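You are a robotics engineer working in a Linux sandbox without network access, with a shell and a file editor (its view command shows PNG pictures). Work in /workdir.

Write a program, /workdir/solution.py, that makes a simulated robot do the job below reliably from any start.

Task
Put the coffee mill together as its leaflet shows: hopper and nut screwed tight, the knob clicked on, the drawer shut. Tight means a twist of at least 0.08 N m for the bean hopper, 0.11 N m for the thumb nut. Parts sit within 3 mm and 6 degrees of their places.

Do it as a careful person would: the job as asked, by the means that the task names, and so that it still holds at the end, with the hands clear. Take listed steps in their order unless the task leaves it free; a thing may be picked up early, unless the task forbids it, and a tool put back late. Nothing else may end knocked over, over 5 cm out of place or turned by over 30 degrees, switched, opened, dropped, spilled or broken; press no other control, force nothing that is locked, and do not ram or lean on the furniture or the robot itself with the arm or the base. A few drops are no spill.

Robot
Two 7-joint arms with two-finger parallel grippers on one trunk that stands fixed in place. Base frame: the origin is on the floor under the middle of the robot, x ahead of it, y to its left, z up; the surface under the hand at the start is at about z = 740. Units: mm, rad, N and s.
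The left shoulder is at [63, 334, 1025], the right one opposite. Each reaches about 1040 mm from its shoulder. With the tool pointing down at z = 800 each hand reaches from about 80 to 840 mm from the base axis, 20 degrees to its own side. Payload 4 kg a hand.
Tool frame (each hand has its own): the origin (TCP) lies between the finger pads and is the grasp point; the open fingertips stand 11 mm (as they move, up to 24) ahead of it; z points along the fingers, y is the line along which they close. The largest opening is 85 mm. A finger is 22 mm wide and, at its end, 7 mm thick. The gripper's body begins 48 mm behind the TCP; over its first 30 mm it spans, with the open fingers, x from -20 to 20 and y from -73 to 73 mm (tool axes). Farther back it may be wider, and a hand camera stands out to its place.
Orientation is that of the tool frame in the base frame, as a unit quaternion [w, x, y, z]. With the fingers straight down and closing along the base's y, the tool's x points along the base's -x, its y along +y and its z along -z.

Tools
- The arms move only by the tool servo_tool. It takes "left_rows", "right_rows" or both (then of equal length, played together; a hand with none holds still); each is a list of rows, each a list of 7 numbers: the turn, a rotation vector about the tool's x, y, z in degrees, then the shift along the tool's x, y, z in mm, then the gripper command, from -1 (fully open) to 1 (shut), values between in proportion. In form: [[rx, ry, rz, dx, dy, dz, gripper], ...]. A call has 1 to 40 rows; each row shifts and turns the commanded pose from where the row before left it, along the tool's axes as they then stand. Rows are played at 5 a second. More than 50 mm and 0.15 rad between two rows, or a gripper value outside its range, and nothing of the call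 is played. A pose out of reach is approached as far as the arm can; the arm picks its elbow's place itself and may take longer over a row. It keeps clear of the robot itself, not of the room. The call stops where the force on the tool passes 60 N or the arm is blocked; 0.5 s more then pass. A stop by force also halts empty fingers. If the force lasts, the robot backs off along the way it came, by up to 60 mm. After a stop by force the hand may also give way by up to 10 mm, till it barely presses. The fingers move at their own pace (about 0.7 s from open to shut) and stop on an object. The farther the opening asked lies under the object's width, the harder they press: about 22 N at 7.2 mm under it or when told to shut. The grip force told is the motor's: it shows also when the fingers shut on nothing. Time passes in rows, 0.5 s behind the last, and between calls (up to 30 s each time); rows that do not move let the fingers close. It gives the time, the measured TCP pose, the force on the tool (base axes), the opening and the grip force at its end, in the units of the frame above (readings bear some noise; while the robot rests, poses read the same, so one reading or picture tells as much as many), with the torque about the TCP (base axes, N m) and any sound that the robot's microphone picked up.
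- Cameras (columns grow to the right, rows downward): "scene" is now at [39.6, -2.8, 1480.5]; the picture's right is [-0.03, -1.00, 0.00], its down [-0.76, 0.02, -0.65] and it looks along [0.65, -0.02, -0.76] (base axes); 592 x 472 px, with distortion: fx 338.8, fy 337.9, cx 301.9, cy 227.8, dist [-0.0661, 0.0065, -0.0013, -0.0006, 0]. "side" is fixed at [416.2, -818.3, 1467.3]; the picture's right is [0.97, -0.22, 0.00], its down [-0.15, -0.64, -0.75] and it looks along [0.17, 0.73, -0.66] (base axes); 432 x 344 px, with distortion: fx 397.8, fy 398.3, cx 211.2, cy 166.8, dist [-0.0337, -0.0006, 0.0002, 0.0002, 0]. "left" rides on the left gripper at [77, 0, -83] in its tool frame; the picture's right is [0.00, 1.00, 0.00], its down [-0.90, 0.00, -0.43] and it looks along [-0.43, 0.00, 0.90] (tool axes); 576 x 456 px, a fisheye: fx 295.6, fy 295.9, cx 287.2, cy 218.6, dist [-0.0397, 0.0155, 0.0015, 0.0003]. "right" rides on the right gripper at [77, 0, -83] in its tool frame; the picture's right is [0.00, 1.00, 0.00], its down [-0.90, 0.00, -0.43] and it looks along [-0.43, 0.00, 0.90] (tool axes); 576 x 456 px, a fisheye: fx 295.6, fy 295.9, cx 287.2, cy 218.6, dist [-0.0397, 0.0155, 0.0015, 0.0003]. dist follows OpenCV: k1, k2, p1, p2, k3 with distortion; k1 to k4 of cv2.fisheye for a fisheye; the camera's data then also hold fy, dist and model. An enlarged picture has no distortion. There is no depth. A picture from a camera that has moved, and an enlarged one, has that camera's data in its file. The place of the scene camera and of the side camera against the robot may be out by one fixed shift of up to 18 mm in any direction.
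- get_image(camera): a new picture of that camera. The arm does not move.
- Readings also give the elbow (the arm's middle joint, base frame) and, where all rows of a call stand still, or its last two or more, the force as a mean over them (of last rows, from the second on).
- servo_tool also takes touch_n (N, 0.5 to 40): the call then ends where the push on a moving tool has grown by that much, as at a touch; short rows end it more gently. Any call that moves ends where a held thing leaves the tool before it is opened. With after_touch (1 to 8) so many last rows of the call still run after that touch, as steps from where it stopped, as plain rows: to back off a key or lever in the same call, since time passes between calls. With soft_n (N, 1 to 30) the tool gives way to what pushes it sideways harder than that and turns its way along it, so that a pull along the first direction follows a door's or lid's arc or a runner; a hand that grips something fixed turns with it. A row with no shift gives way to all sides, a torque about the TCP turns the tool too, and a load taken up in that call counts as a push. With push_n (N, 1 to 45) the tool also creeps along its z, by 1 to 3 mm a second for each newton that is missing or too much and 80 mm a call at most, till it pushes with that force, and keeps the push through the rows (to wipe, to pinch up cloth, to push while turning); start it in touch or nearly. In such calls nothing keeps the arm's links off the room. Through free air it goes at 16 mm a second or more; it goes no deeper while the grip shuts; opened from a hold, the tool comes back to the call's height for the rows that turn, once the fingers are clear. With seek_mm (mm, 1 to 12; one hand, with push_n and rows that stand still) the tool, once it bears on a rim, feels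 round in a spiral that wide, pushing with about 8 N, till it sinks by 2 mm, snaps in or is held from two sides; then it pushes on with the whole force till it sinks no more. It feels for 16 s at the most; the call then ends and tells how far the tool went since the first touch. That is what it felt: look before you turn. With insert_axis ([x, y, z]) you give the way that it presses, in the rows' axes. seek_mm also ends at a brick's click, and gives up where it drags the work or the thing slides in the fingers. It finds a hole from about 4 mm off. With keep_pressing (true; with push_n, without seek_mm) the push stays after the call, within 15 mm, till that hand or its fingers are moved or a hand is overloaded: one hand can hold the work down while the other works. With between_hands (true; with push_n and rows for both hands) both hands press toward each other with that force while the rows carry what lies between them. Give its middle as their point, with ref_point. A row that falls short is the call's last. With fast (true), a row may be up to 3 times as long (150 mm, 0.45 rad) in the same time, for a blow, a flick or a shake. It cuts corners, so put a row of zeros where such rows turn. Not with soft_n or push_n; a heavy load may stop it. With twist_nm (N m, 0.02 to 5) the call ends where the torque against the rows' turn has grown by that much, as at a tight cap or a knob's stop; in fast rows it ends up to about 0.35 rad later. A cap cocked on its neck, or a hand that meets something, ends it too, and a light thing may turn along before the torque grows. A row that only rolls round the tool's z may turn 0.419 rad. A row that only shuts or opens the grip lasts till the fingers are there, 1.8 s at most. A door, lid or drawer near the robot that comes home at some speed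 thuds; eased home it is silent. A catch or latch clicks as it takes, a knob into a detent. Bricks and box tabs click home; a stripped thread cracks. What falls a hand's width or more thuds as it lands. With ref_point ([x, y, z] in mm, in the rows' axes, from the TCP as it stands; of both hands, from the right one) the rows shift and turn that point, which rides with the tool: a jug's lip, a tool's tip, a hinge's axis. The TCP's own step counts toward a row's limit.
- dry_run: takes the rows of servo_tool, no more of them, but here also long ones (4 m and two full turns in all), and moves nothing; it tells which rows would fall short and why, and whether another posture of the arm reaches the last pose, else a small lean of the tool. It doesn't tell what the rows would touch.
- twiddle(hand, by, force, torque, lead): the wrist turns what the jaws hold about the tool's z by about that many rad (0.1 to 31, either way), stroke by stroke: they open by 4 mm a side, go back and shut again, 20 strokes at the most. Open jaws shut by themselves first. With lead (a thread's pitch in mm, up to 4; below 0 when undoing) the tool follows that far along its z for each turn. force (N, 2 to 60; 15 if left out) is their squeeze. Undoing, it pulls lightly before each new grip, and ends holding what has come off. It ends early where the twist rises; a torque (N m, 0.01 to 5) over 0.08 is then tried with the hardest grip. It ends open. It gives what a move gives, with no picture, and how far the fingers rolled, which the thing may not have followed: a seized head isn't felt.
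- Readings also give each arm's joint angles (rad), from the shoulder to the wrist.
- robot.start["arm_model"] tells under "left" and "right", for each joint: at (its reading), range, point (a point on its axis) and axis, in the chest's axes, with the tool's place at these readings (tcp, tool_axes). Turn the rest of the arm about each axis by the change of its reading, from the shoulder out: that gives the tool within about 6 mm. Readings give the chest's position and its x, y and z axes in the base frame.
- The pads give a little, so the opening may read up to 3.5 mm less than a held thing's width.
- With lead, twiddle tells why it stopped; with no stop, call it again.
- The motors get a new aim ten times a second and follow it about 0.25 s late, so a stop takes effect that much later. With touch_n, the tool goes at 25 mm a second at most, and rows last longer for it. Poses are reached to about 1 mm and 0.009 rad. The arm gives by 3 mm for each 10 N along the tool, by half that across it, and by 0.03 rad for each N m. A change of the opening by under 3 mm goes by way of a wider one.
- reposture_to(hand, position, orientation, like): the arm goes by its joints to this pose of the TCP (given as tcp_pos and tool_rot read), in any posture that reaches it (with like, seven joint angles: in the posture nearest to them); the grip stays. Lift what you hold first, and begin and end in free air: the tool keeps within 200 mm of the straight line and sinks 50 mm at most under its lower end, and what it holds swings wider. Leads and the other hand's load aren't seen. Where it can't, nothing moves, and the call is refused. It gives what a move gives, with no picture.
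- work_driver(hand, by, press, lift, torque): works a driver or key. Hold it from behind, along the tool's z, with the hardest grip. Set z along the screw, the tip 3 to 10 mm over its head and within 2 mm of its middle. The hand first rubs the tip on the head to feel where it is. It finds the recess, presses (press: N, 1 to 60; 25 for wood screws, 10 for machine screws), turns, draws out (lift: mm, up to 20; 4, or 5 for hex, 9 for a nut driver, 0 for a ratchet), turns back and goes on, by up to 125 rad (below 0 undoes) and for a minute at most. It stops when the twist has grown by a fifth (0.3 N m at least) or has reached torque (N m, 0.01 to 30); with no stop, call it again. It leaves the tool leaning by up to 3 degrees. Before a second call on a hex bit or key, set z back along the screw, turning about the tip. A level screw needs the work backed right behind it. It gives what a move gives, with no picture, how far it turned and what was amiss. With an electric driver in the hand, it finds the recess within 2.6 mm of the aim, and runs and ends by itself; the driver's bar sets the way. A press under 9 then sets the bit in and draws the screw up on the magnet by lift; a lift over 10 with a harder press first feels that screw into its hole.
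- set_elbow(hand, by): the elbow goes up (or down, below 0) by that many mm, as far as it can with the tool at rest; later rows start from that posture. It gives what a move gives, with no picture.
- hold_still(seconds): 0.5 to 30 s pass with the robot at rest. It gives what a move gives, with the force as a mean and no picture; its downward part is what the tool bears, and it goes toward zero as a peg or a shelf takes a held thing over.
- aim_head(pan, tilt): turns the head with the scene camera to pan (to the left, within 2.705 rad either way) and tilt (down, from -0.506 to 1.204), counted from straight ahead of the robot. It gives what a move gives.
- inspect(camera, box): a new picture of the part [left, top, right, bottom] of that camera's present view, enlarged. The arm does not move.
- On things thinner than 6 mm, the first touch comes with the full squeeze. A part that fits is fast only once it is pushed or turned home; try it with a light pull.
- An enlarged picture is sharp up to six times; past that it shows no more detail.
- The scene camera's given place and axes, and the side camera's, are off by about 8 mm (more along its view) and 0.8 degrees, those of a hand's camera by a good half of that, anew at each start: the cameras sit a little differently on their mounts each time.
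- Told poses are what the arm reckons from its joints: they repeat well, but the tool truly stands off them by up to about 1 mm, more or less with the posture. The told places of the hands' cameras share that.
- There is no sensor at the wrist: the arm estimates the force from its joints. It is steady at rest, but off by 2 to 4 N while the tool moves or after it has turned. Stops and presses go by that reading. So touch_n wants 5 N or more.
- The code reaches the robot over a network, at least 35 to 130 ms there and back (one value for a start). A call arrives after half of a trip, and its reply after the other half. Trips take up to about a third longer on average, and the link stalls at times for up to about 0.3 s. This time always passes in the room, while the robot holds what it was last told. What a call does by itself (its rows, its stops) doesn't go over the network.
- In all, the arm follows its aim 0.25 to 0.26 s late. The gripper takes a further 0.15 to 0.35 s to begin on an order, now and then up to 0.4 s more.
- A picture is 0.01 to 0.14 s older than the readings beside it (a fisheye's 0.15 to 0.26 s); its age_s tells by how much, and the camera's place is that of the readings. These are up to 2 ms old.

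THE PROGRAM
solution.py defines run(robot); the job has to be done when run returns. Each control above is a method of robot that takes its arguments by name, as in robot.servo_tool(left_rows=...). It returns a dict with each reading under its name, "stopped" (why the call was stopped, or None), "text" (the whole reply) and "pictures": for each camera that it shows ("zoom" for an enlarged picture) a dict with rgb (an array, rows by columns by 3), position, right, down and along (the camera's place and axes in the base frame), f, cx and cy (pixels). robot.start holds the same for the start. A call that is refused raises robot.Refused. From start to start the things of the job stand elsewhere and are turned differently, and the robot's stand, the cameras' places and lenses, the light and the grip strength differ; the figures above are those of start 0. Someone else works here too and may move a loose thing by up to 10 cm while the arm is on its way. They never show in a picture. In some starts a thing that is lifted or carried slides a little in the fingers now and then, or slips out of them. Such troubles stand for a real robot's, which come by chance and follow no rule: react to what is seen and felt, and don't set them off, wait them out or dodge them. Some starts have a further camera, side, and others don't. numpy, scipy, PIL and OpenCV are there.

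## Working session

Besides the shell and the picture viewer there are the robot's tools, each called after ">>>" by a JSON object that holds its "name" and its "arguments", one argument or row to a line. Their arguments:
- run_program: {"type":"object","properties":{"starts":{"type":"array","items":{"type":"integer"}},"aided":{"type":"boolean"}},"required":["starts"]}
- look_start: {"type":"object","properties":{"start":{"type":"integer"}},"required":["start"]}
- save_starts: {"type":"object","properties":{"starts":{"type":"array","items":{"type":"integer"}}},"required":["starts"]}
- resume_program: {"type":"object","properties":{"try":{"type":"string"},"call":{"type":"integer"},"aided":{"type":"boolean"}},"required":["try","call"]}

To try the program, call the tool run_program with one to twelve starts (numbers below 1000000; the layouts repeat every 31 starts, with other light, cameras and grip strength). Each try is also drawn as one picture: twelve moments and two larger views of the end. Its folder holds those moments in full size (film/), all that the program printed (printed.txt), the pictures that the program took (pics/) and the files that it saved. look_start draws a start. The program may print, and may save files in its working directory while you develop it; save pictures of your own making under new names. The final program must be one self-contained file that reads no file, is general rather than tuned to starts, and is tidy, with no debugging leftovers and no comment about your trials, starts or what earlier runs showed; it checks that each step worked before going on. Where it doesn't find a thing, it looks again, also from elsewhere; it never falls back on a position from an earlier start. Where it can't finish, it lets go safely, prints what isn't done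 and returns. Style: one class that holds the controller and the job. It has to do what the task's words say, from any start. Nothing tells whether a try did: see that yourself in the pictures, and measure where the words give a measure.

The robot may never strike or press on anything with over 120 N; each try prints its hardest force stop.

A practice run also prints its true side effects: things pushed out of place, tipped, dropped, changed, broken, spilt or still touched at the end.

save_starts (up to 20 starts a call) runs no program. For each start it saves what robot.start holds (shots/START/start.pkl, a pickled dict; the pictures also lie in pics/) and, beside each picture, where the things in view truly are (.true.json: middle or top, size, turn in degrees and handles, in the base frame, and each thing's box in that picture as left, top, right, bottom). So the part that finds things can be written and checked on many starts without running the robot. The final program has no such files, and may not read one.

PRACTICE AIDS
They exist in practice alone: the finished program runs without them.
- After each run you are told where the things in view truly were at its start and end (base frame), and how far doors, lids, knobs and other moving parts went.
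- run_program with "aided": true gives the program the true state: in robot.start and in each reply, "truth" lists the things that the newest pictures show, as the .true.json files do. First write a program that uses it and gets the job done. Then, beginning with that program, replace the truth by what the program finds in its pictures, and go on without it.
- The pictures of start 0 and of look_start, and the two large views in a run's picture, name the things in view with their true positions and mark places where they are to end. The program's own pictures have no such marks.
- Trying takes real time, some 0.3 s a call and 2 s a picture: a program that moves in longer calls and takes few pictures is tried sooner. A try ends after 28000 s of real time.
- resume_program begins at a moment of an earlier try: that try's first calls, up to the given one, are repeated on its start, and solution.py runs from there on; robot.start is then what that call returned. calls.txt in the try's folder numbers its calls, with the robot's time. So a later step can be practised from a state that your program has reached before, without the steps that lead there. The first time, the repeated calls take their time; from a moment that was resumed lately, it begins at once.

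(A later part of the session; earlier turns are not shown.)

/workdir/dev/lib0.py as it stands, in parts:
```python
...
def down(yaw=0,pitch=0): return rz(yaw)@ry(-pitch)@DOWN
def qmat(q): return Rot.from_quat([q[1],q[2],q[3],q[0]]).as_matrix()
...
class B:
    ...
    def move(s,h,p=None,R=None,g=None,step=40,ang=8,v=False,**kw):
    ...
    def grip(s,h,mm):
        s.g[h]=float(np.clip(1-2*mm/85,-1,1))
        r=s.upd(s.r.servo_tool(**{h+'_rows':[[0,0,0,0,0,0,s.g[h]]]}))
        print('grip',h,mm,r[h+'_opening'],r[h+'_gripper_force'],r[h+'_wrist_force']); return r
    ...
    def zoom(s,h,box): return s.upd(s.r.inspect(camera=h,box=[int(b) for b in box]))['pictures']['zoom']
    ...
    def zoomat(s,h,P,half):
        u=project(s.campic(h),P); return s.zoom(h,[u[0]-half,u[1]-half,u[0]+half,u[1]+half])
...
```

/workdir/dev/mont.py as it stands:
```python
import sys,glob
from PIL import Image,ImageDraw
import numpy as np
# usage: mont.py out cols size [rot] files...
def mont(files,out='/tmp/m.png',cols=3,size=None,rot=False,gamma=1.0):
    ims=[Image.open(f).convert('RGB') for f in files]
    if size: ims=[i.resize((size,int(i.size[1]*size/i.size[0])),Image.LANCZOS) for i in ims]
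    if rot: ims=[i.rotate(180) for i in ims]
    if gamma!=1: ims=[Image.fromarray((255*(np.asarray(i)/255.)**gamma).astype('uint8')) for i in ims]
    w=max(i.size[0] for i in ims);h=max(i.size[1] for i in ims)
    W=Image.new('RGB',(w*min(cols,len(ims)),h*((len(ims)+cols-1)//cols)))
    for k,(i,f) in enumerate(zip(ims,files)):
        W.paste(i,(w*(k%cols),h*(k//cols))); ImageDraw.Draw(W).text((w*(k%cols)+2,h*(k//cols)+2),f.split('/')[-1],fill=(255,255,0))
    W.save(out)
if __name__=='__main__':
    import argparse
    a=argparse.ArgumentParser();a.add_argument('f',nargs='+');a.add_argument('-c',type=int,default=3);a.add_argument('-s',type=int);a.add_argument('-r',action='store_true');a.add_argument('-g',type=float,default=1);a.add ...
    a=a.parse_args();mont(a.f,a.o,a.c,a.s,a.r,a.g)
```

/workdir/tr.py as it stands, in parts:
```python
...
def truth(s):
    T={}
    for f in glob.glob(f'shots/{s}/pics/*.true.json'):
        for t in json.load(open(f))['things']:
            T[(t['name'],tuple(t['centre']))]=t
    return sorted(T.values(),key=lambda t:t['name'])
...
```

View /tmp/m.png

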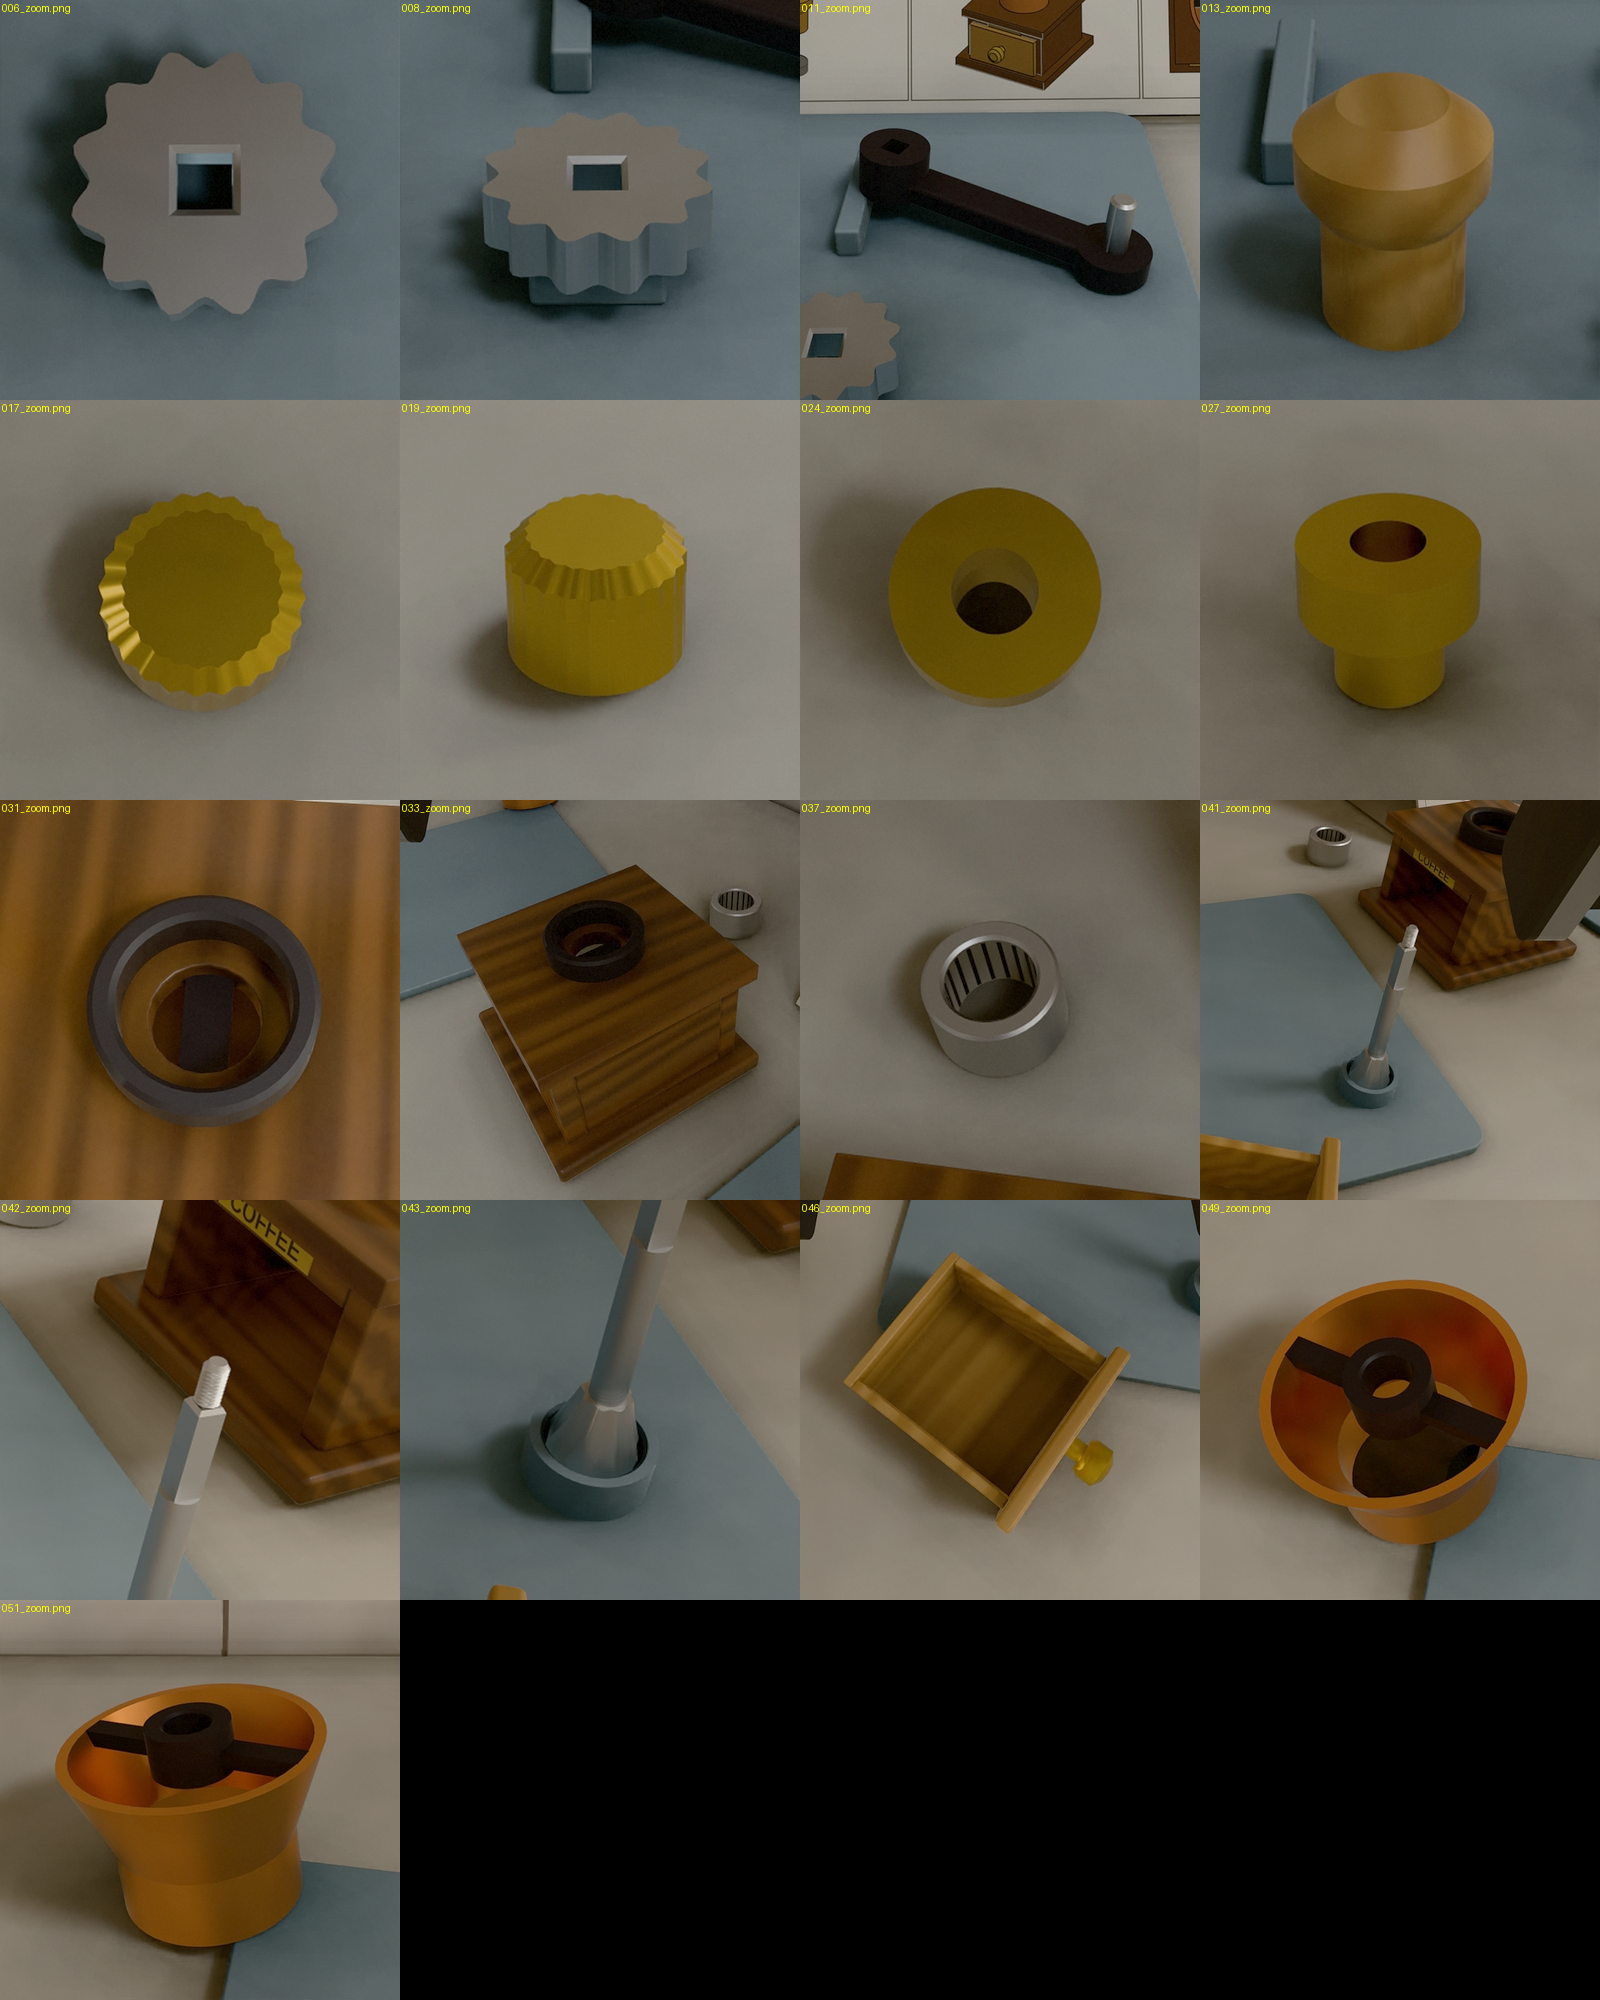

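```bash
cd /workdir; cat > /tmp/a.py <<'E'
exec(open('dev/lib0.py').read())
np.set_printoptions(precision=2,suppress=True,linewidth=150)
for s in range(8):
    d=pickle.load(open(f'shots/{s}/start.pkl','rb'))
    o=[]
    for h in('left','right'):
        p=d['pictures'][h];R=qmat(d[h+'_tool_rot']);t=np.array(d[h+'_tcp_pos'])
        o+=[R.T@(p['position']-t),R.T@p['along']*100,(p['cx'],p['cy'])]
    print(s,*o)
E
python3 /tmp/a.py; sed -n 32,36p runs/004_start0/calls.txt; ls runs/004_start0/film runs/004_start0/pics | tr '\n' ' '; python3 dev/mont.py -c 2 shots/14/pics/000_scene.png shots/17/pics/000_scene.png shots/12/pics/000_scene.png shots/13/pics/000_side.png
```

```text
0 [ 76.4  -0.2 -83.9] [-42.99  -0.04  90.29] (287.2, 218.6) [ 76.9   -0.12 -82.6 ] [-43.     0.04  90.29] (287.2, 218.6)
1 [ 77.    0.  -84.5] [-42.86   0.04  90.35] (287.2, 218.6) [ 77.2    0.35 -82.8 ] [-42.94   0.04  90.31] (287.2, 218.6)
2 [ 77.2   0.3 -84.5] [-43.    -0.08  90.29] (287.2, 218.6) [ 76.46   0.52 -82.65] [-43.08  -0.2   90.24] (287.2, 218.6)
3 [ 77.1   0.5 -84.3] [-42.94   0.05  90.32] (287.2, 218.6) [ 76.6   0.  -82.6] [-42.95   0.02  90.31] (287.2, 218.6)
4 [ 76.93   0.09 -83.75] [-43.01  -0.02  90.28] (287.2, 218.6) [ 77.13   0.07 -82.75] [-42.94  -0.13  90.31] (287.2, 218.6)
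5 [ 76.7    0.05 -84.  ] [-43.12  -0.21  90.23] (287.2, 218.6) [ 77.2   -0.65 -82.6 ] [-43.16  -0.2   90.21] (287.2, 218.6)
6 [ 76.4   0.  -84.1] [-43.04  -0.06  90.26] (287.2, 218.6) [ 76.9  -0.5 -82.8] [-43.16  -0.05  90.21] (287.2, 218.6)
7 [ 77.    0.4 -84.5] [-43.01  -0.16  90.27] (287.2, 218.6) [ 76.9   0.1 -82.9] [-43.13  -0.14  90.22] (287.2, 218.6)
32 47.8 s servo_tool
33 47.8 s inspect
34 47.9 s inspect
35 47.9 s inspect
36 49.5 s servo_tool
runs/004_start0/film: 00_0s.png 01_5s.png 02_10s.png 03_16s.png 04_21s.png 05_29s.png 06_29s.png 07_35s.png 08_41s.png 09_48s.png 10_54s.png 11_56s.png  runs/004_start0/pics: 000_left.json 000_left.png 000_right.json 000_right.png 000_scene.json 000_scene.png 000_side.json 000_side.png 002_right.json 002_right.png 006_zoom.json 006_zoom.png 008_zoom.json 008_zoom.png 011_zoom.json 011_zoom.png 013_zoom.json 013_zoom.png 017_zoom.json 017_zoom.png 019_zoom.json 019_zoom.png 024_zoom.json 024_zoom.png 027_zoom.json 027_zoom.png 031_zoom.json 031_zoom.png 033_zoom.json 033_zoom.png 037_zoom.json 037_zoom.png 041_zoom.json 041_zoom.png 042_zoom.json 042_zoom.png 043_zoom.json 043_zoom.png 046_zoom.json 046_zoom.png 049_zoom.json 049_zoom.png 051_zoom.json 051_zoom.png 
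```

View /tmp/m.png

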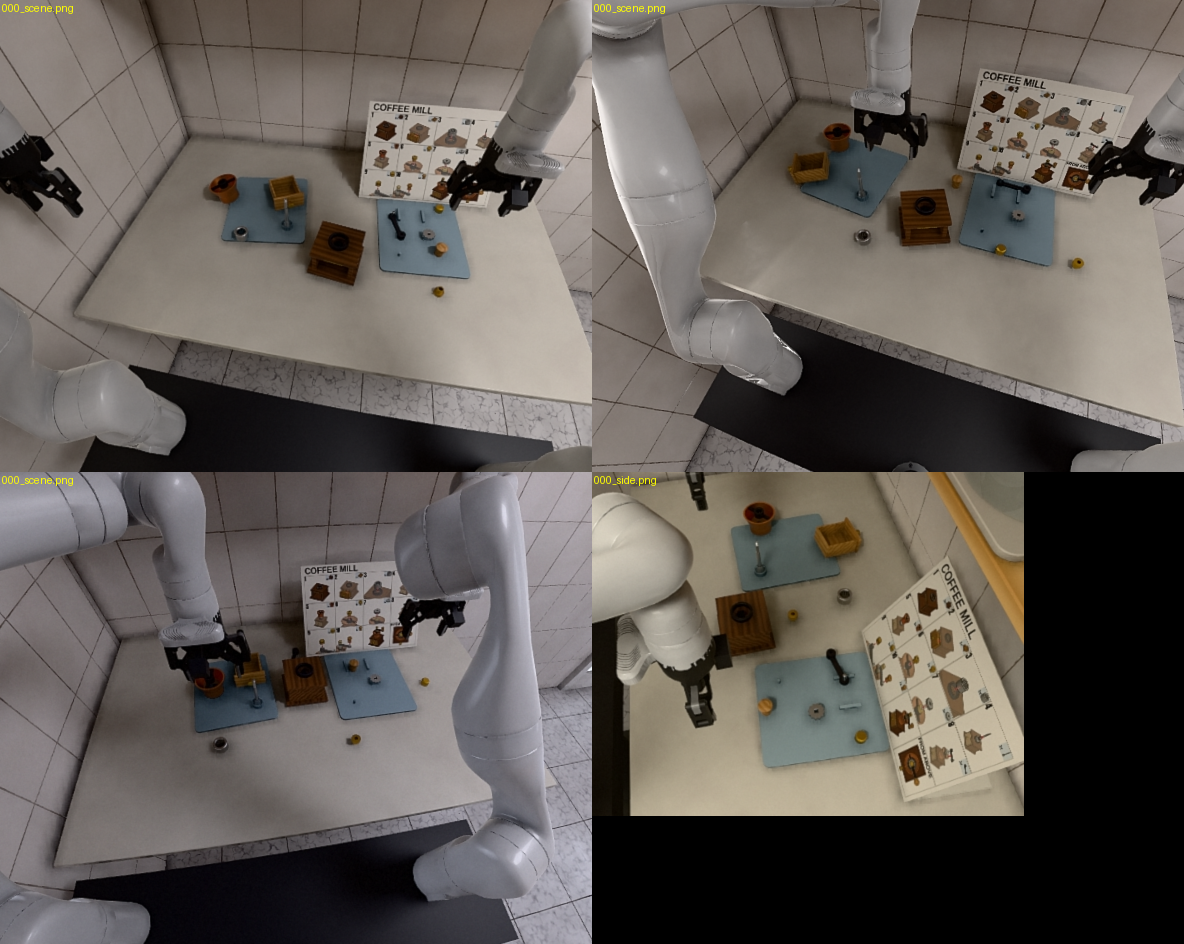

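```bash
cd /workdir; cat >> dev/lib0.py <<'E'
def ray(pic,uv):
    uv=np.asarray(uv,float); x=(uv[...,0]-pic['cx'])/pic['f']; y=(uv[...,1]-pic['cy'])/pic.get('fy',pic['f'])
    if pic.get('model')=='fisheye':
        k=pic['dist'];td=np.hypot(x,y);t=td.copy()
        for _ in range(8): t=td/(1+k[0]*t**2+k[1]*t**4+k[2]*t**6+k[3]*t**8)
        s=np.tan(t)/np.maximum(td,1e-9);x,y=x*s,y*s
    elif pic.get('model')=='radial':
        k=pic['dist'];x0,y0=x,y
        for _ in range(10):
            r2=x*x+y*y;s=1+k[0]*r2+k[1]*r2*r2; x,y=x0/s,y0/s
    return np.asarray(x)[...,None]*pic['right']+np.asarray(y)[...,None]*pic['down']+pic['along']
def onz(pic,uv,z):
    d=ray(pic,uv); return pic['position']+d*((z-pic['position'][2])/d[...,2])[...,None]
E
cat > /tmp/a.py <<'E'
exec(open('dev/lib0.py').read())
np.set_printoptions(precision=0,suppress=True,linewidth=150)
for s,pts in [(0,[(25,402),(118,158),(590,390)]),(14,[(76,315),(190,138),(590,400),(500,158)]),(17,[(110,275),(205,100),(580,420)]),(12,[(54,394),(120,166),(555,312)])]:
    d=pickle.load(open(f'shots/{s}/start.pkl','rb'))
    print(s,onz(d['pictures']['scene'],pts,740).tolist())
E
python3 /tmp/a.py | sed 's/\.[0-9]*//g'
cat > dev/e3.py <<'E'
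def run(robot):
    b=B(robot)
    T={k:np.array(v['centre']) for k,v in b.truth.items()}
    log=[]
    def rec(h,tag,pic):
        log.append(dict(h=h,tag=tag,pic=pic,rd={k:v for k,v in b.last.items() if k.startswith(h)},truth=dict(b.truth)))
    for h,sg in(('right',-1),('left',1)):
        o='left' if h=='right' else 'right'
        b.move(o,[400,-sg*380,1080],down(0))
        b.move(h,[400,sg*100,1000],down(0))
        rec(h,'open',b.zoom(h,[110,220,466,400]))
        rec(h,'openL',b.zoom(h,[110,250,230,370]))
        rec(h,'openR',b.zoom(h,[346,250,466,370]))
        b.grip(h,0)
        rec(h,'shut',b.zoom(h,[228,250,348,370]))
        b.grip(h,85)
        C=T['mill case']+[0,0,49]
        for yaw in (0,-90,-180,-270):
            r=b.move(h,C+[0,0,130],down(yaw))
            print(r[h+'_joint angles'],r[h+'_elbow'])
            rec(h,'case',b.zoomat(h,C,130))
        b.move(h,None,down(-140))
        b.move(h,[400,sg*100,1000],down(0))
    print(r['text'])
    pickle.dump(log,open('log.pkl','wb'))
E
cat dev/lib0.py dev/e3.py > solution.py
```

```text
0 [[205, 570, 740], [1011, 626, 740], [194, -622, 740]]
14 [[252, 647, 740], [1037, 665, 740], [265, -593, 740], [1133, -576, 740]]
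17 [[196, 615, 740], [956, 759, 740], [232, -512, 740]]
12 [[195, 548, 740], [1011, 572, 740], [203, -742, 740]]
```

>>> {"name": "run_program", "arguments": {
  "starts": [6,11,14],
  "aided": true
}}

```text
start 6: the program ran to its end; ended at 57 s after 36 calls; force stops 0; side effects: none; picture: runs/005_start6/film.png
truly, at the start (base frame, mm): mill case middle [513.0, -56.0, 789.0], turned -27.0 degrees; grounds drawer middle [699.0, 121.0, 774.0], turned 77.0 degrees; burr ring middle [688.0, 267.0, 760.0], turned 163.0 degrees; burr spindle middle [584.0, 119.0, 808.0], turned -93.0 degrees; bearing bush middle [589.0, -207.0, 760.0], turned -144.0 degrees; grind setter middle [638.0, -320.0, 761.0], turned -91.0 degrees; crank middle [673.0, -162.0, 758.0], turned 169.0 degrees; bean hopper middle [592.0, 324.0, 780.0], turned 9.0 degrees; thumb nut middle [441.0, -219.0, 749.0], turned 80.0 degrees; crank knob middle [682.0, -388.0, 768.0], turned 139.0 degrees; parts board middle [648.0, -300.0, 751.0], turned -91.0 degrees; parts board middle [667.0, 185.0, 751.0], turned -93.0 degrees
truly, at the end (base frame, mm): mill case middle [513.0, -56.0, 789.0], turned -27.0 degrees; grounds drawer middle [699.0, 121.0, 774.0], turned 77.0 degrees; burr ring middle [688.0, 267.0, 760.0], turned 163.0 degrees; burr spindle middle [584.0, 119.0, 808.0], turned -93.0 degrees; bearing bush middle [589.0, -207.0, 760.0], turned -144.0 degrees; grind setter middle [638.0, -320.0, 761.0], turned -91.0 degrees; crank middle [673.0, -162.0, 758.0], turned 169.0 degrees; bean hopper middle [592.0, 324.0, 780.0], turned 9.0 degrees; thumb nut middle [441.0, -219.0, 749.0], turned 80.0 degrees; crank knob middle [682.0, -388.0, 768.0], turned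 139.0 degrees; parts board middle [667.0, 185.0, 751.0], turned -93.0 degrees; parts board middle [648.0, -300.0, 751.0], turned -91.0 degrees
move right [513. -56. 968.] err [-0.3 -0.2  0.1] [-0.    0.23 -0.11] F [2.3, -2.0, -0.5] op 85.0 
[0.375, 0.604, -0.293, 1.3, 0.171, 1.264, -0.674] [283.0, -248.1, 1371.9]
move right [513. -56. 968.] err [-0.2 -0.4  0. ] [0.16 0.   0.49] F [1.9, -0.9, -0.3] op 85.0 
[0.583, 0.579, 0.073, 1.314, -0.044, 1.25, -2.07] [256.0, -208.0, 1377.1]
move right [512.8 -56.4 968. ] err [-0.3  0.3 -0.5] [-0.51  0.06 -0.01] F [0.8, -1.7, -0.9] op 85.0 
move right [ 400. -100. 1000.] err [-0.2  0.3 -0.5] [ 0.34 -0.11  0.23] F [3.6, 0.6, -0.4] op 85.0 
move right [ 400. -380. 1080.] err [-2.1 -0.1  1.1] [-0.11 -0.23 -0.23] F [2.1, 0.2, -0.8] op 85.0 
move left [ 400.  100. 1000.] err [-0.2  1.2 -0.1] [0. 0. 0.] F [1.1, -0.7, 1.0] op 85.0 
grip left 0 0.0 26.6 [-1.5, -1.7, 0.0]
grip left 85 84.7 0.1 [-0.4, -2.0, -0.4]
move left [513. -56. 968.] err [-0.9  0.5  0.1] [0.11 0.11 0.  ] F [-0.6, -2.7, 0.0] op 84.7 
[0.38, 0.876, -0.829, 0.983, 0.604, 1.497, 2.098] [360.2, 218.0, 1298.1]
move left [513. -56. 968.] err [-1.3 -0.1 -0.6] [-0.24  0.08 16.83] F [3.4, -0.3, 0.4] op 84.7 
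[0.323, 1.344, -2.002, 0.99, 1.609, 2.051, 3.065] [452.0, 214.0, 1124.9]
move left [513. -56. 968.] err [-1.3 -0.1 -0.3] [ -0.13   0.13 106.83] F [3.0, -0.8, 1.5] op 84.7 
[0.323, 1.342, -2.002, 0.99, 1.609, 2.049, 3.065] [452.2, 213.7, 1126.1]
move left [513. -56. 968.] err [-1.  -0.1 -0.7] [-0.08 -0.4   0.08] F [-2.8, -2.1, -2.5] op 84.7 
[0.278, 1.047, -1.33, 0.995, 1.014, 1.665, 0.333] [410.0, 240.9, 1239.9]
move left [512.  -56.1 967.3] err [0.5 0.4 1.1] [ 0.18  0.19 -0.27] F [-3.1, -3.1, -2.6] op 84.7 
move left [ 400.  100. 1000.] err [ 0.  -0.1 -1.5] [-0.46 -0.34 -0.11] F [0.2, -3.9, -0.7] op 84.7 
clock: 47.8
left_tcp_pos: [512.0, -56.1, 967.3]
left_tool_rot: [-0.002, 0.708, -0.707, 0.003]
left_wrist_force: [-2.8, -2.1, -2.5]
left_torque: [0.58, -0.05, 0.08]
left_opening: 84.7
left_gripper_force: 0.0
left_joint angles: [0.278, 1.047, -1.33, 0.995, 1.014, 1.665, 0.333]
left_elbow: [410.0, 240.9, 1239.9]
right_tcp_pos: [398.1, -379.7, 1081.0]
right_tool_rot: [0.002, 0.002, 1.0, -0.002]
right_wrist_force: [0.7, 0.4, -2.1]
right_torque: [-0.1, 0.02, 0.01]
right_opening: 85.0
right_gripper_force: 0.0
right_joint angles: [-1.222, 0.497, -1.635, 1.642, 0.501, 1.538, 2.7]
right_elbow: [115.0, -518.1, 1398.1]
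left joints allow a turn about the tool's z of: [2.793, -3.665]
chest position: [-0.0, -0.2, 1024.7]
chest axes: [[1.0, 0.0, 0.0], [0.0, 1.0, 0.0], [0.0, 0.0, 1.0]]
head pan, tilt: [0.051, 1.007]

start 11: the program ran to its end; ended at 58 s after 36 calls; force stops 0; side effects: none; picture: runs/005_start11/film.png
truly, at the start (base frame, mm): mill case middle [555.0, 26.0, 789.0], turned 87.0 degrees; grounds drawer middle [658.0, 203.0, 774.0], turned -175.0 degrees; burr ring middle [578.0, 379.0, 760.0], turned 125.0 degrees; burr spindle middle [565.0, 193.0, 808.0], turned -91.0 degrees; bearing bush middle [660.0, -305.0, 760.0], turned 75.0 degrees; grind setter middle [625.0, -223.0, 761.0], turned -93.0 degrees; crank middle [788.0, 126.0, 759.0], turned 88.0 degrees; bean hopper middle [808.0, 260.0, 778.0], turned -103.0 degrees; thumb nut middle [689.0, 26.0, 749.0], turned 0.0 degrees; crank knob middle [697.0, -31.0, 760.0], turned -30.0 degrees; parts board middle [635.0, -203.0, 751.0], turned -93.0 degrees
truly, at the end (base frame, mm): mill case middle [555.0, 26.0, 789.0], turned 87.0 degrees; grounds drawer middle [658.0, 203.0, 774.0], turned -175.0 degrees; burr ring middle [578.0, 379.0, 760.0], turned 125.0 degrees; burr spindle middle [565.0, 193.0, 808.0], turned -91.0 degrees; bearing bush middle [660.0, -305.0, 760.0], turned 75.0 degrees; grind setter middle [625.0, -223.0, 761.0], turned -93.0 degrees; crank middle [788.0, 126.0, 759.0], turned 88.0 degrees; bean hopper middle [808.0, 260.0, 778.0], turned -103.0 degrees; thumb nut middle [689.0, 26.0, 749.0], turned 0.0 degrees; crank knob middle [697.0, -31.0, 760.0], turned -30.0 degrees; parts board middle [646.0, 262.0, 751.0], turned -91.0 degrees; parts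 board middle [635.0, -203.0, 751.0], turned -93.0 degrees
888] [319.0, -176.9, 1318.8]
move right [555.  26. 968.] err [ 0.  -0.2  0.5] [ 0.23 -0.11 -0.34] F [-6.4, -3.6, -0.4] op 85.1 
[0.7, 0.785, 0.194, 0.934, -0.14, 1.431, -0.548] [292.1, -142.1, 1322.1]
move right [555.  26. 968.] err [-0.1 -0.3  0.1] [-0.16 -0.32 -0.  ] F [-2.9, -2.2, 0.6] op 85.1 
[0.833, 0.81, 0.513, 0.941, -0.361, 1.463, -1.993] [270.9, -107.1, 1313.1]
move right [554.9  25.7 968.1] err [0.6 0.1 0.1] [-0.08  0.22  0.35] F [-6.7, -5.0, 0.8] op 85.1 
move right [ 400. -100. 1000.] err [-0.4  0.5 -0.5] [-0.23  0.    0.34] F [1.4, -0.6, -0.8] op 85.1 
move right [ 400. -380. 1080.] err [-2.  -1.  -0.4] [ 0.34 -0.11 -0.11] F [-0.1, -1.7, 0.5] op 85.1 
move left [ 400.  100. 1000.] err [0.5 0.8 0.8] [0. 0. 0.] F [-1.0, 1.4, 0.2] op 85.1 
grip left 0 0.0 32.4 [-0.7, 1.6, 0.0]
grip left 85 85.1 0.0 [-0.6, 1.5, -0.4]
move left [555.  26. 968.] err [0.7 1.  2.2] [0. 0. 0.] F [0.2, 0.5, 0.5] op 85.1 
[0.194, 0.846, -0.85, 1.052, 0.6, 1.47, 2.232] [367.1, 277.0, 1306.9]
move left [555.  26. 968.] err [-2.   0.  -0.7] [-0.16 -0.33 23.1 ] F [2.5, -0.5, 1.3] op 85.1 
[0.136, 1.344, -2.0, 1.072, 1.573, 2.049, 3.053] [466.9, 289.1, 1124.9]
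move left [555.  26. 968.] err [-2.5  1.2 -1.9] [ -0.41  -0.14 112.59] F [2.5, 0.2, 2.3] op 85.1 
[0.133, 1.344, -1.998, 1.079, 1.569, 2.047, 3.058] [467.0, 290.2, 1125.1]
move left [555.  26. 968.] err [-0.8  0.   0.6] [0.08 0.24 0.08] F [-2.7, 2.1, -4.7] op 85.1 
[0.101, 1.016, -1.297, 1.045, 0.96, 1.641, 0.48] [412.9, 303.8, 1251.9]
move left [554.2  26.  968.6] err [0.1 0.5 0.3] [-0.4   0.1   0.13] F [-2.9, 2.6, -4.1] op 85.1 
move left [ 400.  100. 1000.] err [ 0.  -1.  -0.1] [ 0.   -0.34 -0.23] F [1.2, 0.5, -0.1] op 85.1 
clock: 49.4
left_tcp_pos: [554.2, 26.0, 968.6]
left_tool_rot: [0.001, 0.708, -0.707, -0.002]
left_wrist_force: [-2.7, 2.1, -4.7]
left_torque: [-0.25, -0.3, -0.41]
left_opening: 85.1
left_gripper_force: 0.1
left_joint angles: [0.101, 1.016, -1.297, 1.045, 0.96, 1.641, 0.48]
left_elbow: [412.9, 303.8, 1251.9]
right_tcp_pos: [398.1, -380.7, 1079.1]
right_tool_rot: [0.0, 0.001, 1.0, 0.002]
right_wrist_force: [0.0, 0.1, -0.9]
right_torque: [-0.05, -0.02, -0.04]
right_opening: 85.1
right_gripper_force: 0.1
right_joint angles: [-1.129, 0.223, -1.185, 1.646, 0.206, 1.414, 3.06]
right_elbow: [88.9, -413.0, 1436.1]
left joints allow a turn about the tool's z of: [2.618, -4.014]
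chest position: [0.0, 0.0, 1024.7]
chest axes: [[1.0, 0.0, 0.0], [0.0, 1.0, 0.0], [0.0, 0.0, 1.0]]
head pan, tilt: [0.017, 0.86]

start 14: the program ran to its end; ended at 57 s after 36 calls; force stops 0; side effects: none; picture: runs/005_start14/film.png
truly, at the start (base frame, mm): mill case middle [534.0, 27.0, 789.0], turned -99.0 degrees; grounds drawer middle [741.0, 213.0, 774.0], turned -63.0 degrees; burr ring middle [568.0, 312.0, 760.0], turned -6.0 degrees; burr spindle middle [628.0, 187.0, 808.0], turned -83.0 degrees; bearing bush middle [478.0, -251.0, 752.0], turned 75.0 degrees; grind setter middle [658.0, -233.0, 761.0], turned -87.0 degrees; crank middle [682.0, -140.0, 761.0], turned 19.0 degrees; bean hopper middle [723.0, 410.0, 779.0], turned 126.0 degrees; thumb nut middle [775.0, -277.0, 757.0], turned 35.0 degrees; crank knob middle [601.0, -260.0, 768.0], turned 43.0 degrees; parts board middle [666.0, -212.0, 751.0], turned -87.0 degrees
truly, at the end (base frame, mm): mill case middle [534.0, 27.0, 789.0], turned -99.0 degrees; grounds drawer middle [741.0, 213.0, 774.0], turned -63.0 degrees; burr ring middle [568.0, 312.0, 760.0], turned -6.0 degrees; burr spindle middle [628.0, 187.0, 808.0], turned -83.0 degrees; bearing bush middle [478.0, -251.0, 752.0], turned 75.0 degrees; grind setter middle [658.0, -233.0, 761.0], turned -87.0 degrees; crank middle [682.0, -140.0, 761.0], turned 19.0 degrees; bean hopper middle [723.0, 410.0, 779.0], turned 126.0 degrees; thumb nut middle [775.0, -277.0, 757.0], turned 35.0 degrees; crank knob middle [601.0, -260.0, 768.0], turned 43.0 degrees; parts board middle [699.0, 267.0, 751.0], turned -83.0 degrees
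, 1319.0]
move right [534.  27. 968.] err [-0.6  0.   0.9] [0.11 0.11 0.23] F [-1.9, 3.8, 2.3] op 85.2 
[0.565, 0.75, -0.173, 1.007, 0.115, 1.393, -0.709] [304.0, -181.2, 1333.1]
move right [534.  27. 968.] err [-0.4  0.   0. ] [-0.24 -0.08 -0.32] F [-0.6, 3.5, 1.9] op 85.2 
[0.735, 0.742, 0.195, 1.019, -0.129, 1.393, -2.142] [275.1, -143.0, 1334.0]
move right [533.6  27.  968. ] err [ 0.3 -1.  -0.6] [ 0.19 -0.18  0.24] F [-1.5, 4.8, 2.0] op 85.2 
move right [ 400. -100. 1000.] err [0.3 0.3 1.1] [-0.11  0.34  0.  ] F [0.0, 1.3, -1.2] op 85.2 
move right [ 400. -380. 1080.] err [-1.5  0.3  0.1] [ 0.   -0.34  0.11] F [-1.9, 0.8, -1.4] op 85.2 
move left [ 400.  100. 1000.] err [-0.9 -0.8  0.3] [ 0.11 -0.11  0.11] F [0.5, 1.1, 1.3] op 85.2 
grip left 0 0.0 19.6 [-0.2, 0.5, 1.5]
grip left 85 85.2 0.0 [0.8, 0.1, 0.7]
move left [534.  27. 968.] err [-0.3  0.  -0.7] [ 0.23  0.23 -0.46] F [-0.4, 0.9, 1.5] op 85.2 
[1.133, 1.021, 1.497, 1.189, -1.028, 1.712, -3.061] [224.0, 6.9, 1239.2]
move left [534.  27. 968.] err [0.3 0.  1.1] [-0.41 -0.08 -0.  ] F [0.2, 3.0, 2.5] op 85.2 
[1.098, 0.892, 1.244, 1.197, -0.834, 1.566, -1.59] [219.0, 38.9, 1284.0]
move left [534.  27. 968.] err [ 0.2 -1.1 -0.1] [ 0.11 -0.46  0.23] F [-0.2, 6.6, 2.5] op 85.2 
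[1.004, 0.773, 0.913, 1.192, -0.59, 1.433, -0.173] [226.1, 82.9, 1322.0]
move left [534.  27. 968.] err [-0.1  0.6 -0.1] [-0.    0.16 -0.  ] F [0.3, 4.6, 1.3] op 85.2 
[0.838, 0.695, 0.543, 1.178, -0.346, 1.361, 1.243] [246.0, 132.0, 1345.9]
move left [533.9  27.6 967.9] err [ 0.3 -0.2 -0.4] [0.11 0.04 0.13] F [-0.6, 5.0, 1.9] op 85.2 
move left [ 400.  100. 1000.] err [-0.6  0.2  0.8] [-0.34 -0.11 -0.34] F [1.0, 0.1, 0.0] op 85.2 
clock: 48.7
left_tcp_pos: [533.9, 27.6, 967.9]
left_tool_rot: [0.001, 0.707, -0.707, -0.001]
left_wrist_force: [0.3, 4.6, 1.3]
left_torque: [-0.32, -0.09, 0.07]
left_opening: 85.2
left_gripper_force: 0.0
left_joint angles: [0.838, 0.695, 0.543, 1.178, -0.346, 1.361, 1.243]
left_elbow: [246.0, 132.0, 1345.9]
right_tcp_pos: [398.6, -379.3, 1080.0]
right_tool_rot: [0.002, 0.0, 1.0, -0.002]
right_wrist_force: [-1.1, -0.4, -0.4]
right_torque: [0.18, -0.2, -0.05]
right_opening: 85.2
right_gripper_force: 0.1
right_joint angles: [-1.229, 0.379, -1.491, 1.644, 0.386, 1.47, 2.847]
right_elbow: [100.0, -474.9, 1418.0]
left joints allow a turn about the tool's z of: [2.443, -4.712]
chest position: [0.1, -0.1, 1024.8]
chest axes: [[1.0, 0.0, 0.0], [0.0, 1.0, 0.0], [0.0, 0.0, 1.0]]
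head pan, tilt: [0.178, 0.876]
```

```bash
cd /workdir; ls runs; d=$(ls -d runs/* | tail -1); ls $d; python3 dev/mont.py -c 4 -s 450 -g 0.6 $(ls $d/pics/*_zoom.png | head -8)
```

```text
002_start0
003_start0
004_start0
005_start11
005_start14
005_start6
calls.txt
film
film.png
log.pkl
pics
printed.txt
solution.py
```

View /tmp/m.png

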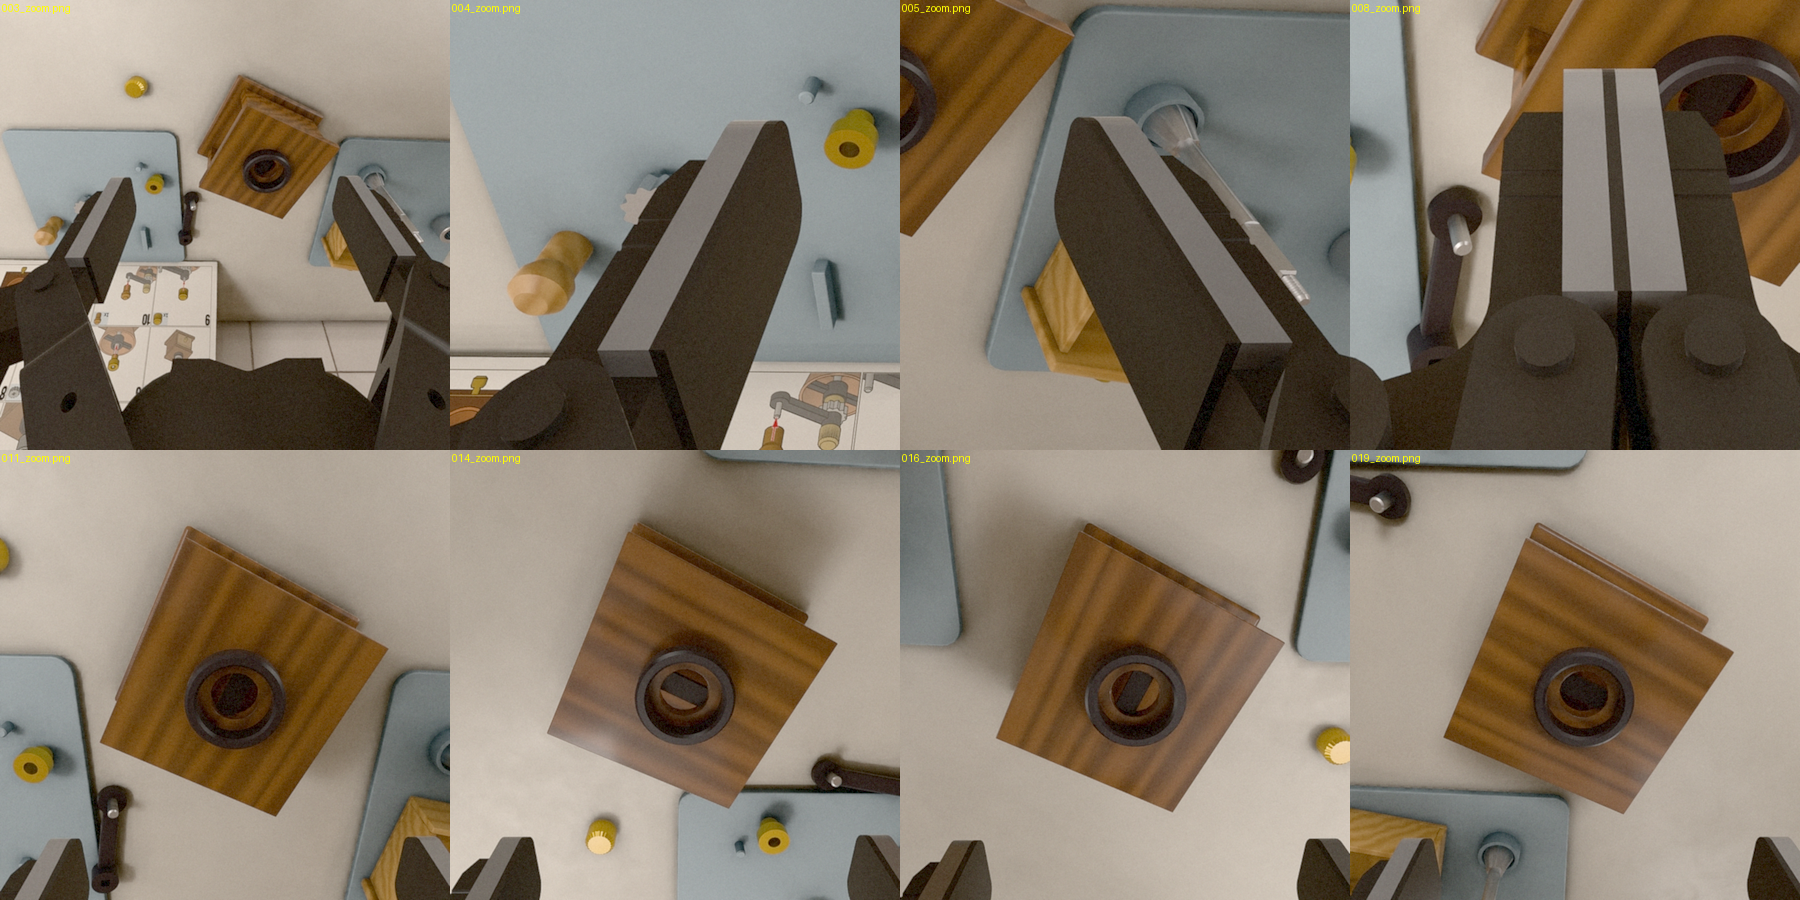

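```bash
cd /workdir
cat > /tmp/a.py <<'E'
exec(open('dev/lib0.py').read())
np.set_printoptions(precision=2,suppress=True,linewidth=150)
for s in (6,11):
  for e in pickle.load(open(f'runs/005_start{s}/log.pkl','rb')):
    if e['tag'] in('openL','openR'): continue
    h=e['h'];p=e['pic'];R=qmat(e['rd'][h+'_tool_rot']);t=np.array(e['rd'][h+'_tcp_pos'])
    print(s,h,e['tag'],R.T@(p['position']-t),R.T@p['along']*100,(R.T@p['right'])[0]*100,p['f'],p['age_s'])
print(p.keys(),e['rd'].keys())
E
python3 /tmp/a.py
```

```text
6 right open [ 76.7   -0.37 -83.  ] [-43.17   0.1   90.2 ] -0.06999999999999999 341.5 0.249
6 right shut [ 76.9  -0.1 -82.9] [-43.16   0.02  90.2 ] -0.05 1221.1 0.234
6 right case [ 77.13  -0.31 -82.59] [-43.25  -0.01  90.16] -0.1700793395239629 533.2 0.227
6 right case [ 76.75  -0.16 -82.78] [-43.06  -0.01  90.25] 0.008161379704382247 534.1 0.25
6 right case [ 76.77   0.25 -83.41] [-42.87  -0.05  90.34] -0.009798901005494982 532.3 0.24
6 right case [ 76.67  -0.05 -82.82] [-42.89  -0.06  90.34] -0.048586461382119694 533.2 0.229
6 left open [ 76.8   0.3 -83.9] [-43.03  -0.09  90.26] -0.11 341.5 0.212
6 left shut [ 76.9  -0.3 -83.9] [-43.06  -0.05  90.26] -0.1 1221.1 0.203
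6 left case [ 76.47  -0.13 -84.05] [-43.18  -0.14  90.19] -0.10999978000044003 534.9 0.221
6 left case [ 76.83  -0.02 -84.21] [-43.04   0.03  90.26] -0.10149517514475716 533.4 0.209
6 left case [ 76.86  -0.01 -84.22] [-43.13  -0.01  90.21] -0.06992318207409666 533.4 0.213
6 left case [ 76.62  -0.39 -84.19] [-42.92  -0.21  90.31] -0.1320754430511118 534.3 0.2
11 right open [ 77.4   -0.07 -82.7 ] [-42.98  -0.04  90.29] -0.13999999999999999 341.5 0.18
11 right shut [ 77.1  -0.1 -82.6] [-42.98  -0.08  90.29] -0.13999999999999999 1221.1 0.182
11 right case [ 77.17  -0.27 -83.25] [-43.1    0.05  90.24] -0.09997980004039994 534.3 0.192
11 right case [ 76.72  -0.2  -82.99] [-43.02  -0.16  90.28] -0.24308220157826335 533.2 0.18
11 right case [ 76.47  -0.39 -82.75] [-43.1    0.13  90.23] 0.08982528244604567 533.2 0.19
11 right case [ 76.24   0.03 -83.59] [-43.04  -0.02  90.27] 0.019102858034546092 534.3 0.177
11 left open [ 76.9  -0.5 -84.6] [-43.02  -0.05  90.28] -0.05 341.5 0.189
11 left shut [ 76.7  -0.4 -84.5] [-43.01  -0.01  90.28] -0.08 1221.1 0.175
11 left case [ 77.1  -0.5 -84.1] [-43.04  -0.07  90.27] -0.06 531.4 0.169
11 left case [ 76.51  -0.3  -84.3 ] [-43.08  -0.01  90.24] -0.09655507037358818 534.3 0.201
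11 left case [ 76.34  -0.07 -84.5 ] [-42.99  -0.01  90.29] -0.033201460821637996 536.1 0.188
11 left case [ 77.28   0.17 -84.21] [-43.11  -0.09  90.23] -0.09155232450120654 533.2 0.183
dict_keys(['position', 'right', 'down', 'along', 'f', 'cx', 'cy', 'age_s', 'rgb']) dict_keys(['left_tcp_pos', 'left_tool_rot', 'left_wrist_force', 'left_torque', 'left_opening', 'left_gripper_force', 'left_joint angles', 'left_elbow', "left joints allow a turn about the tool's z of", 'left_mean force', 'left hand out of reach, approached as far as the arm can'])
```

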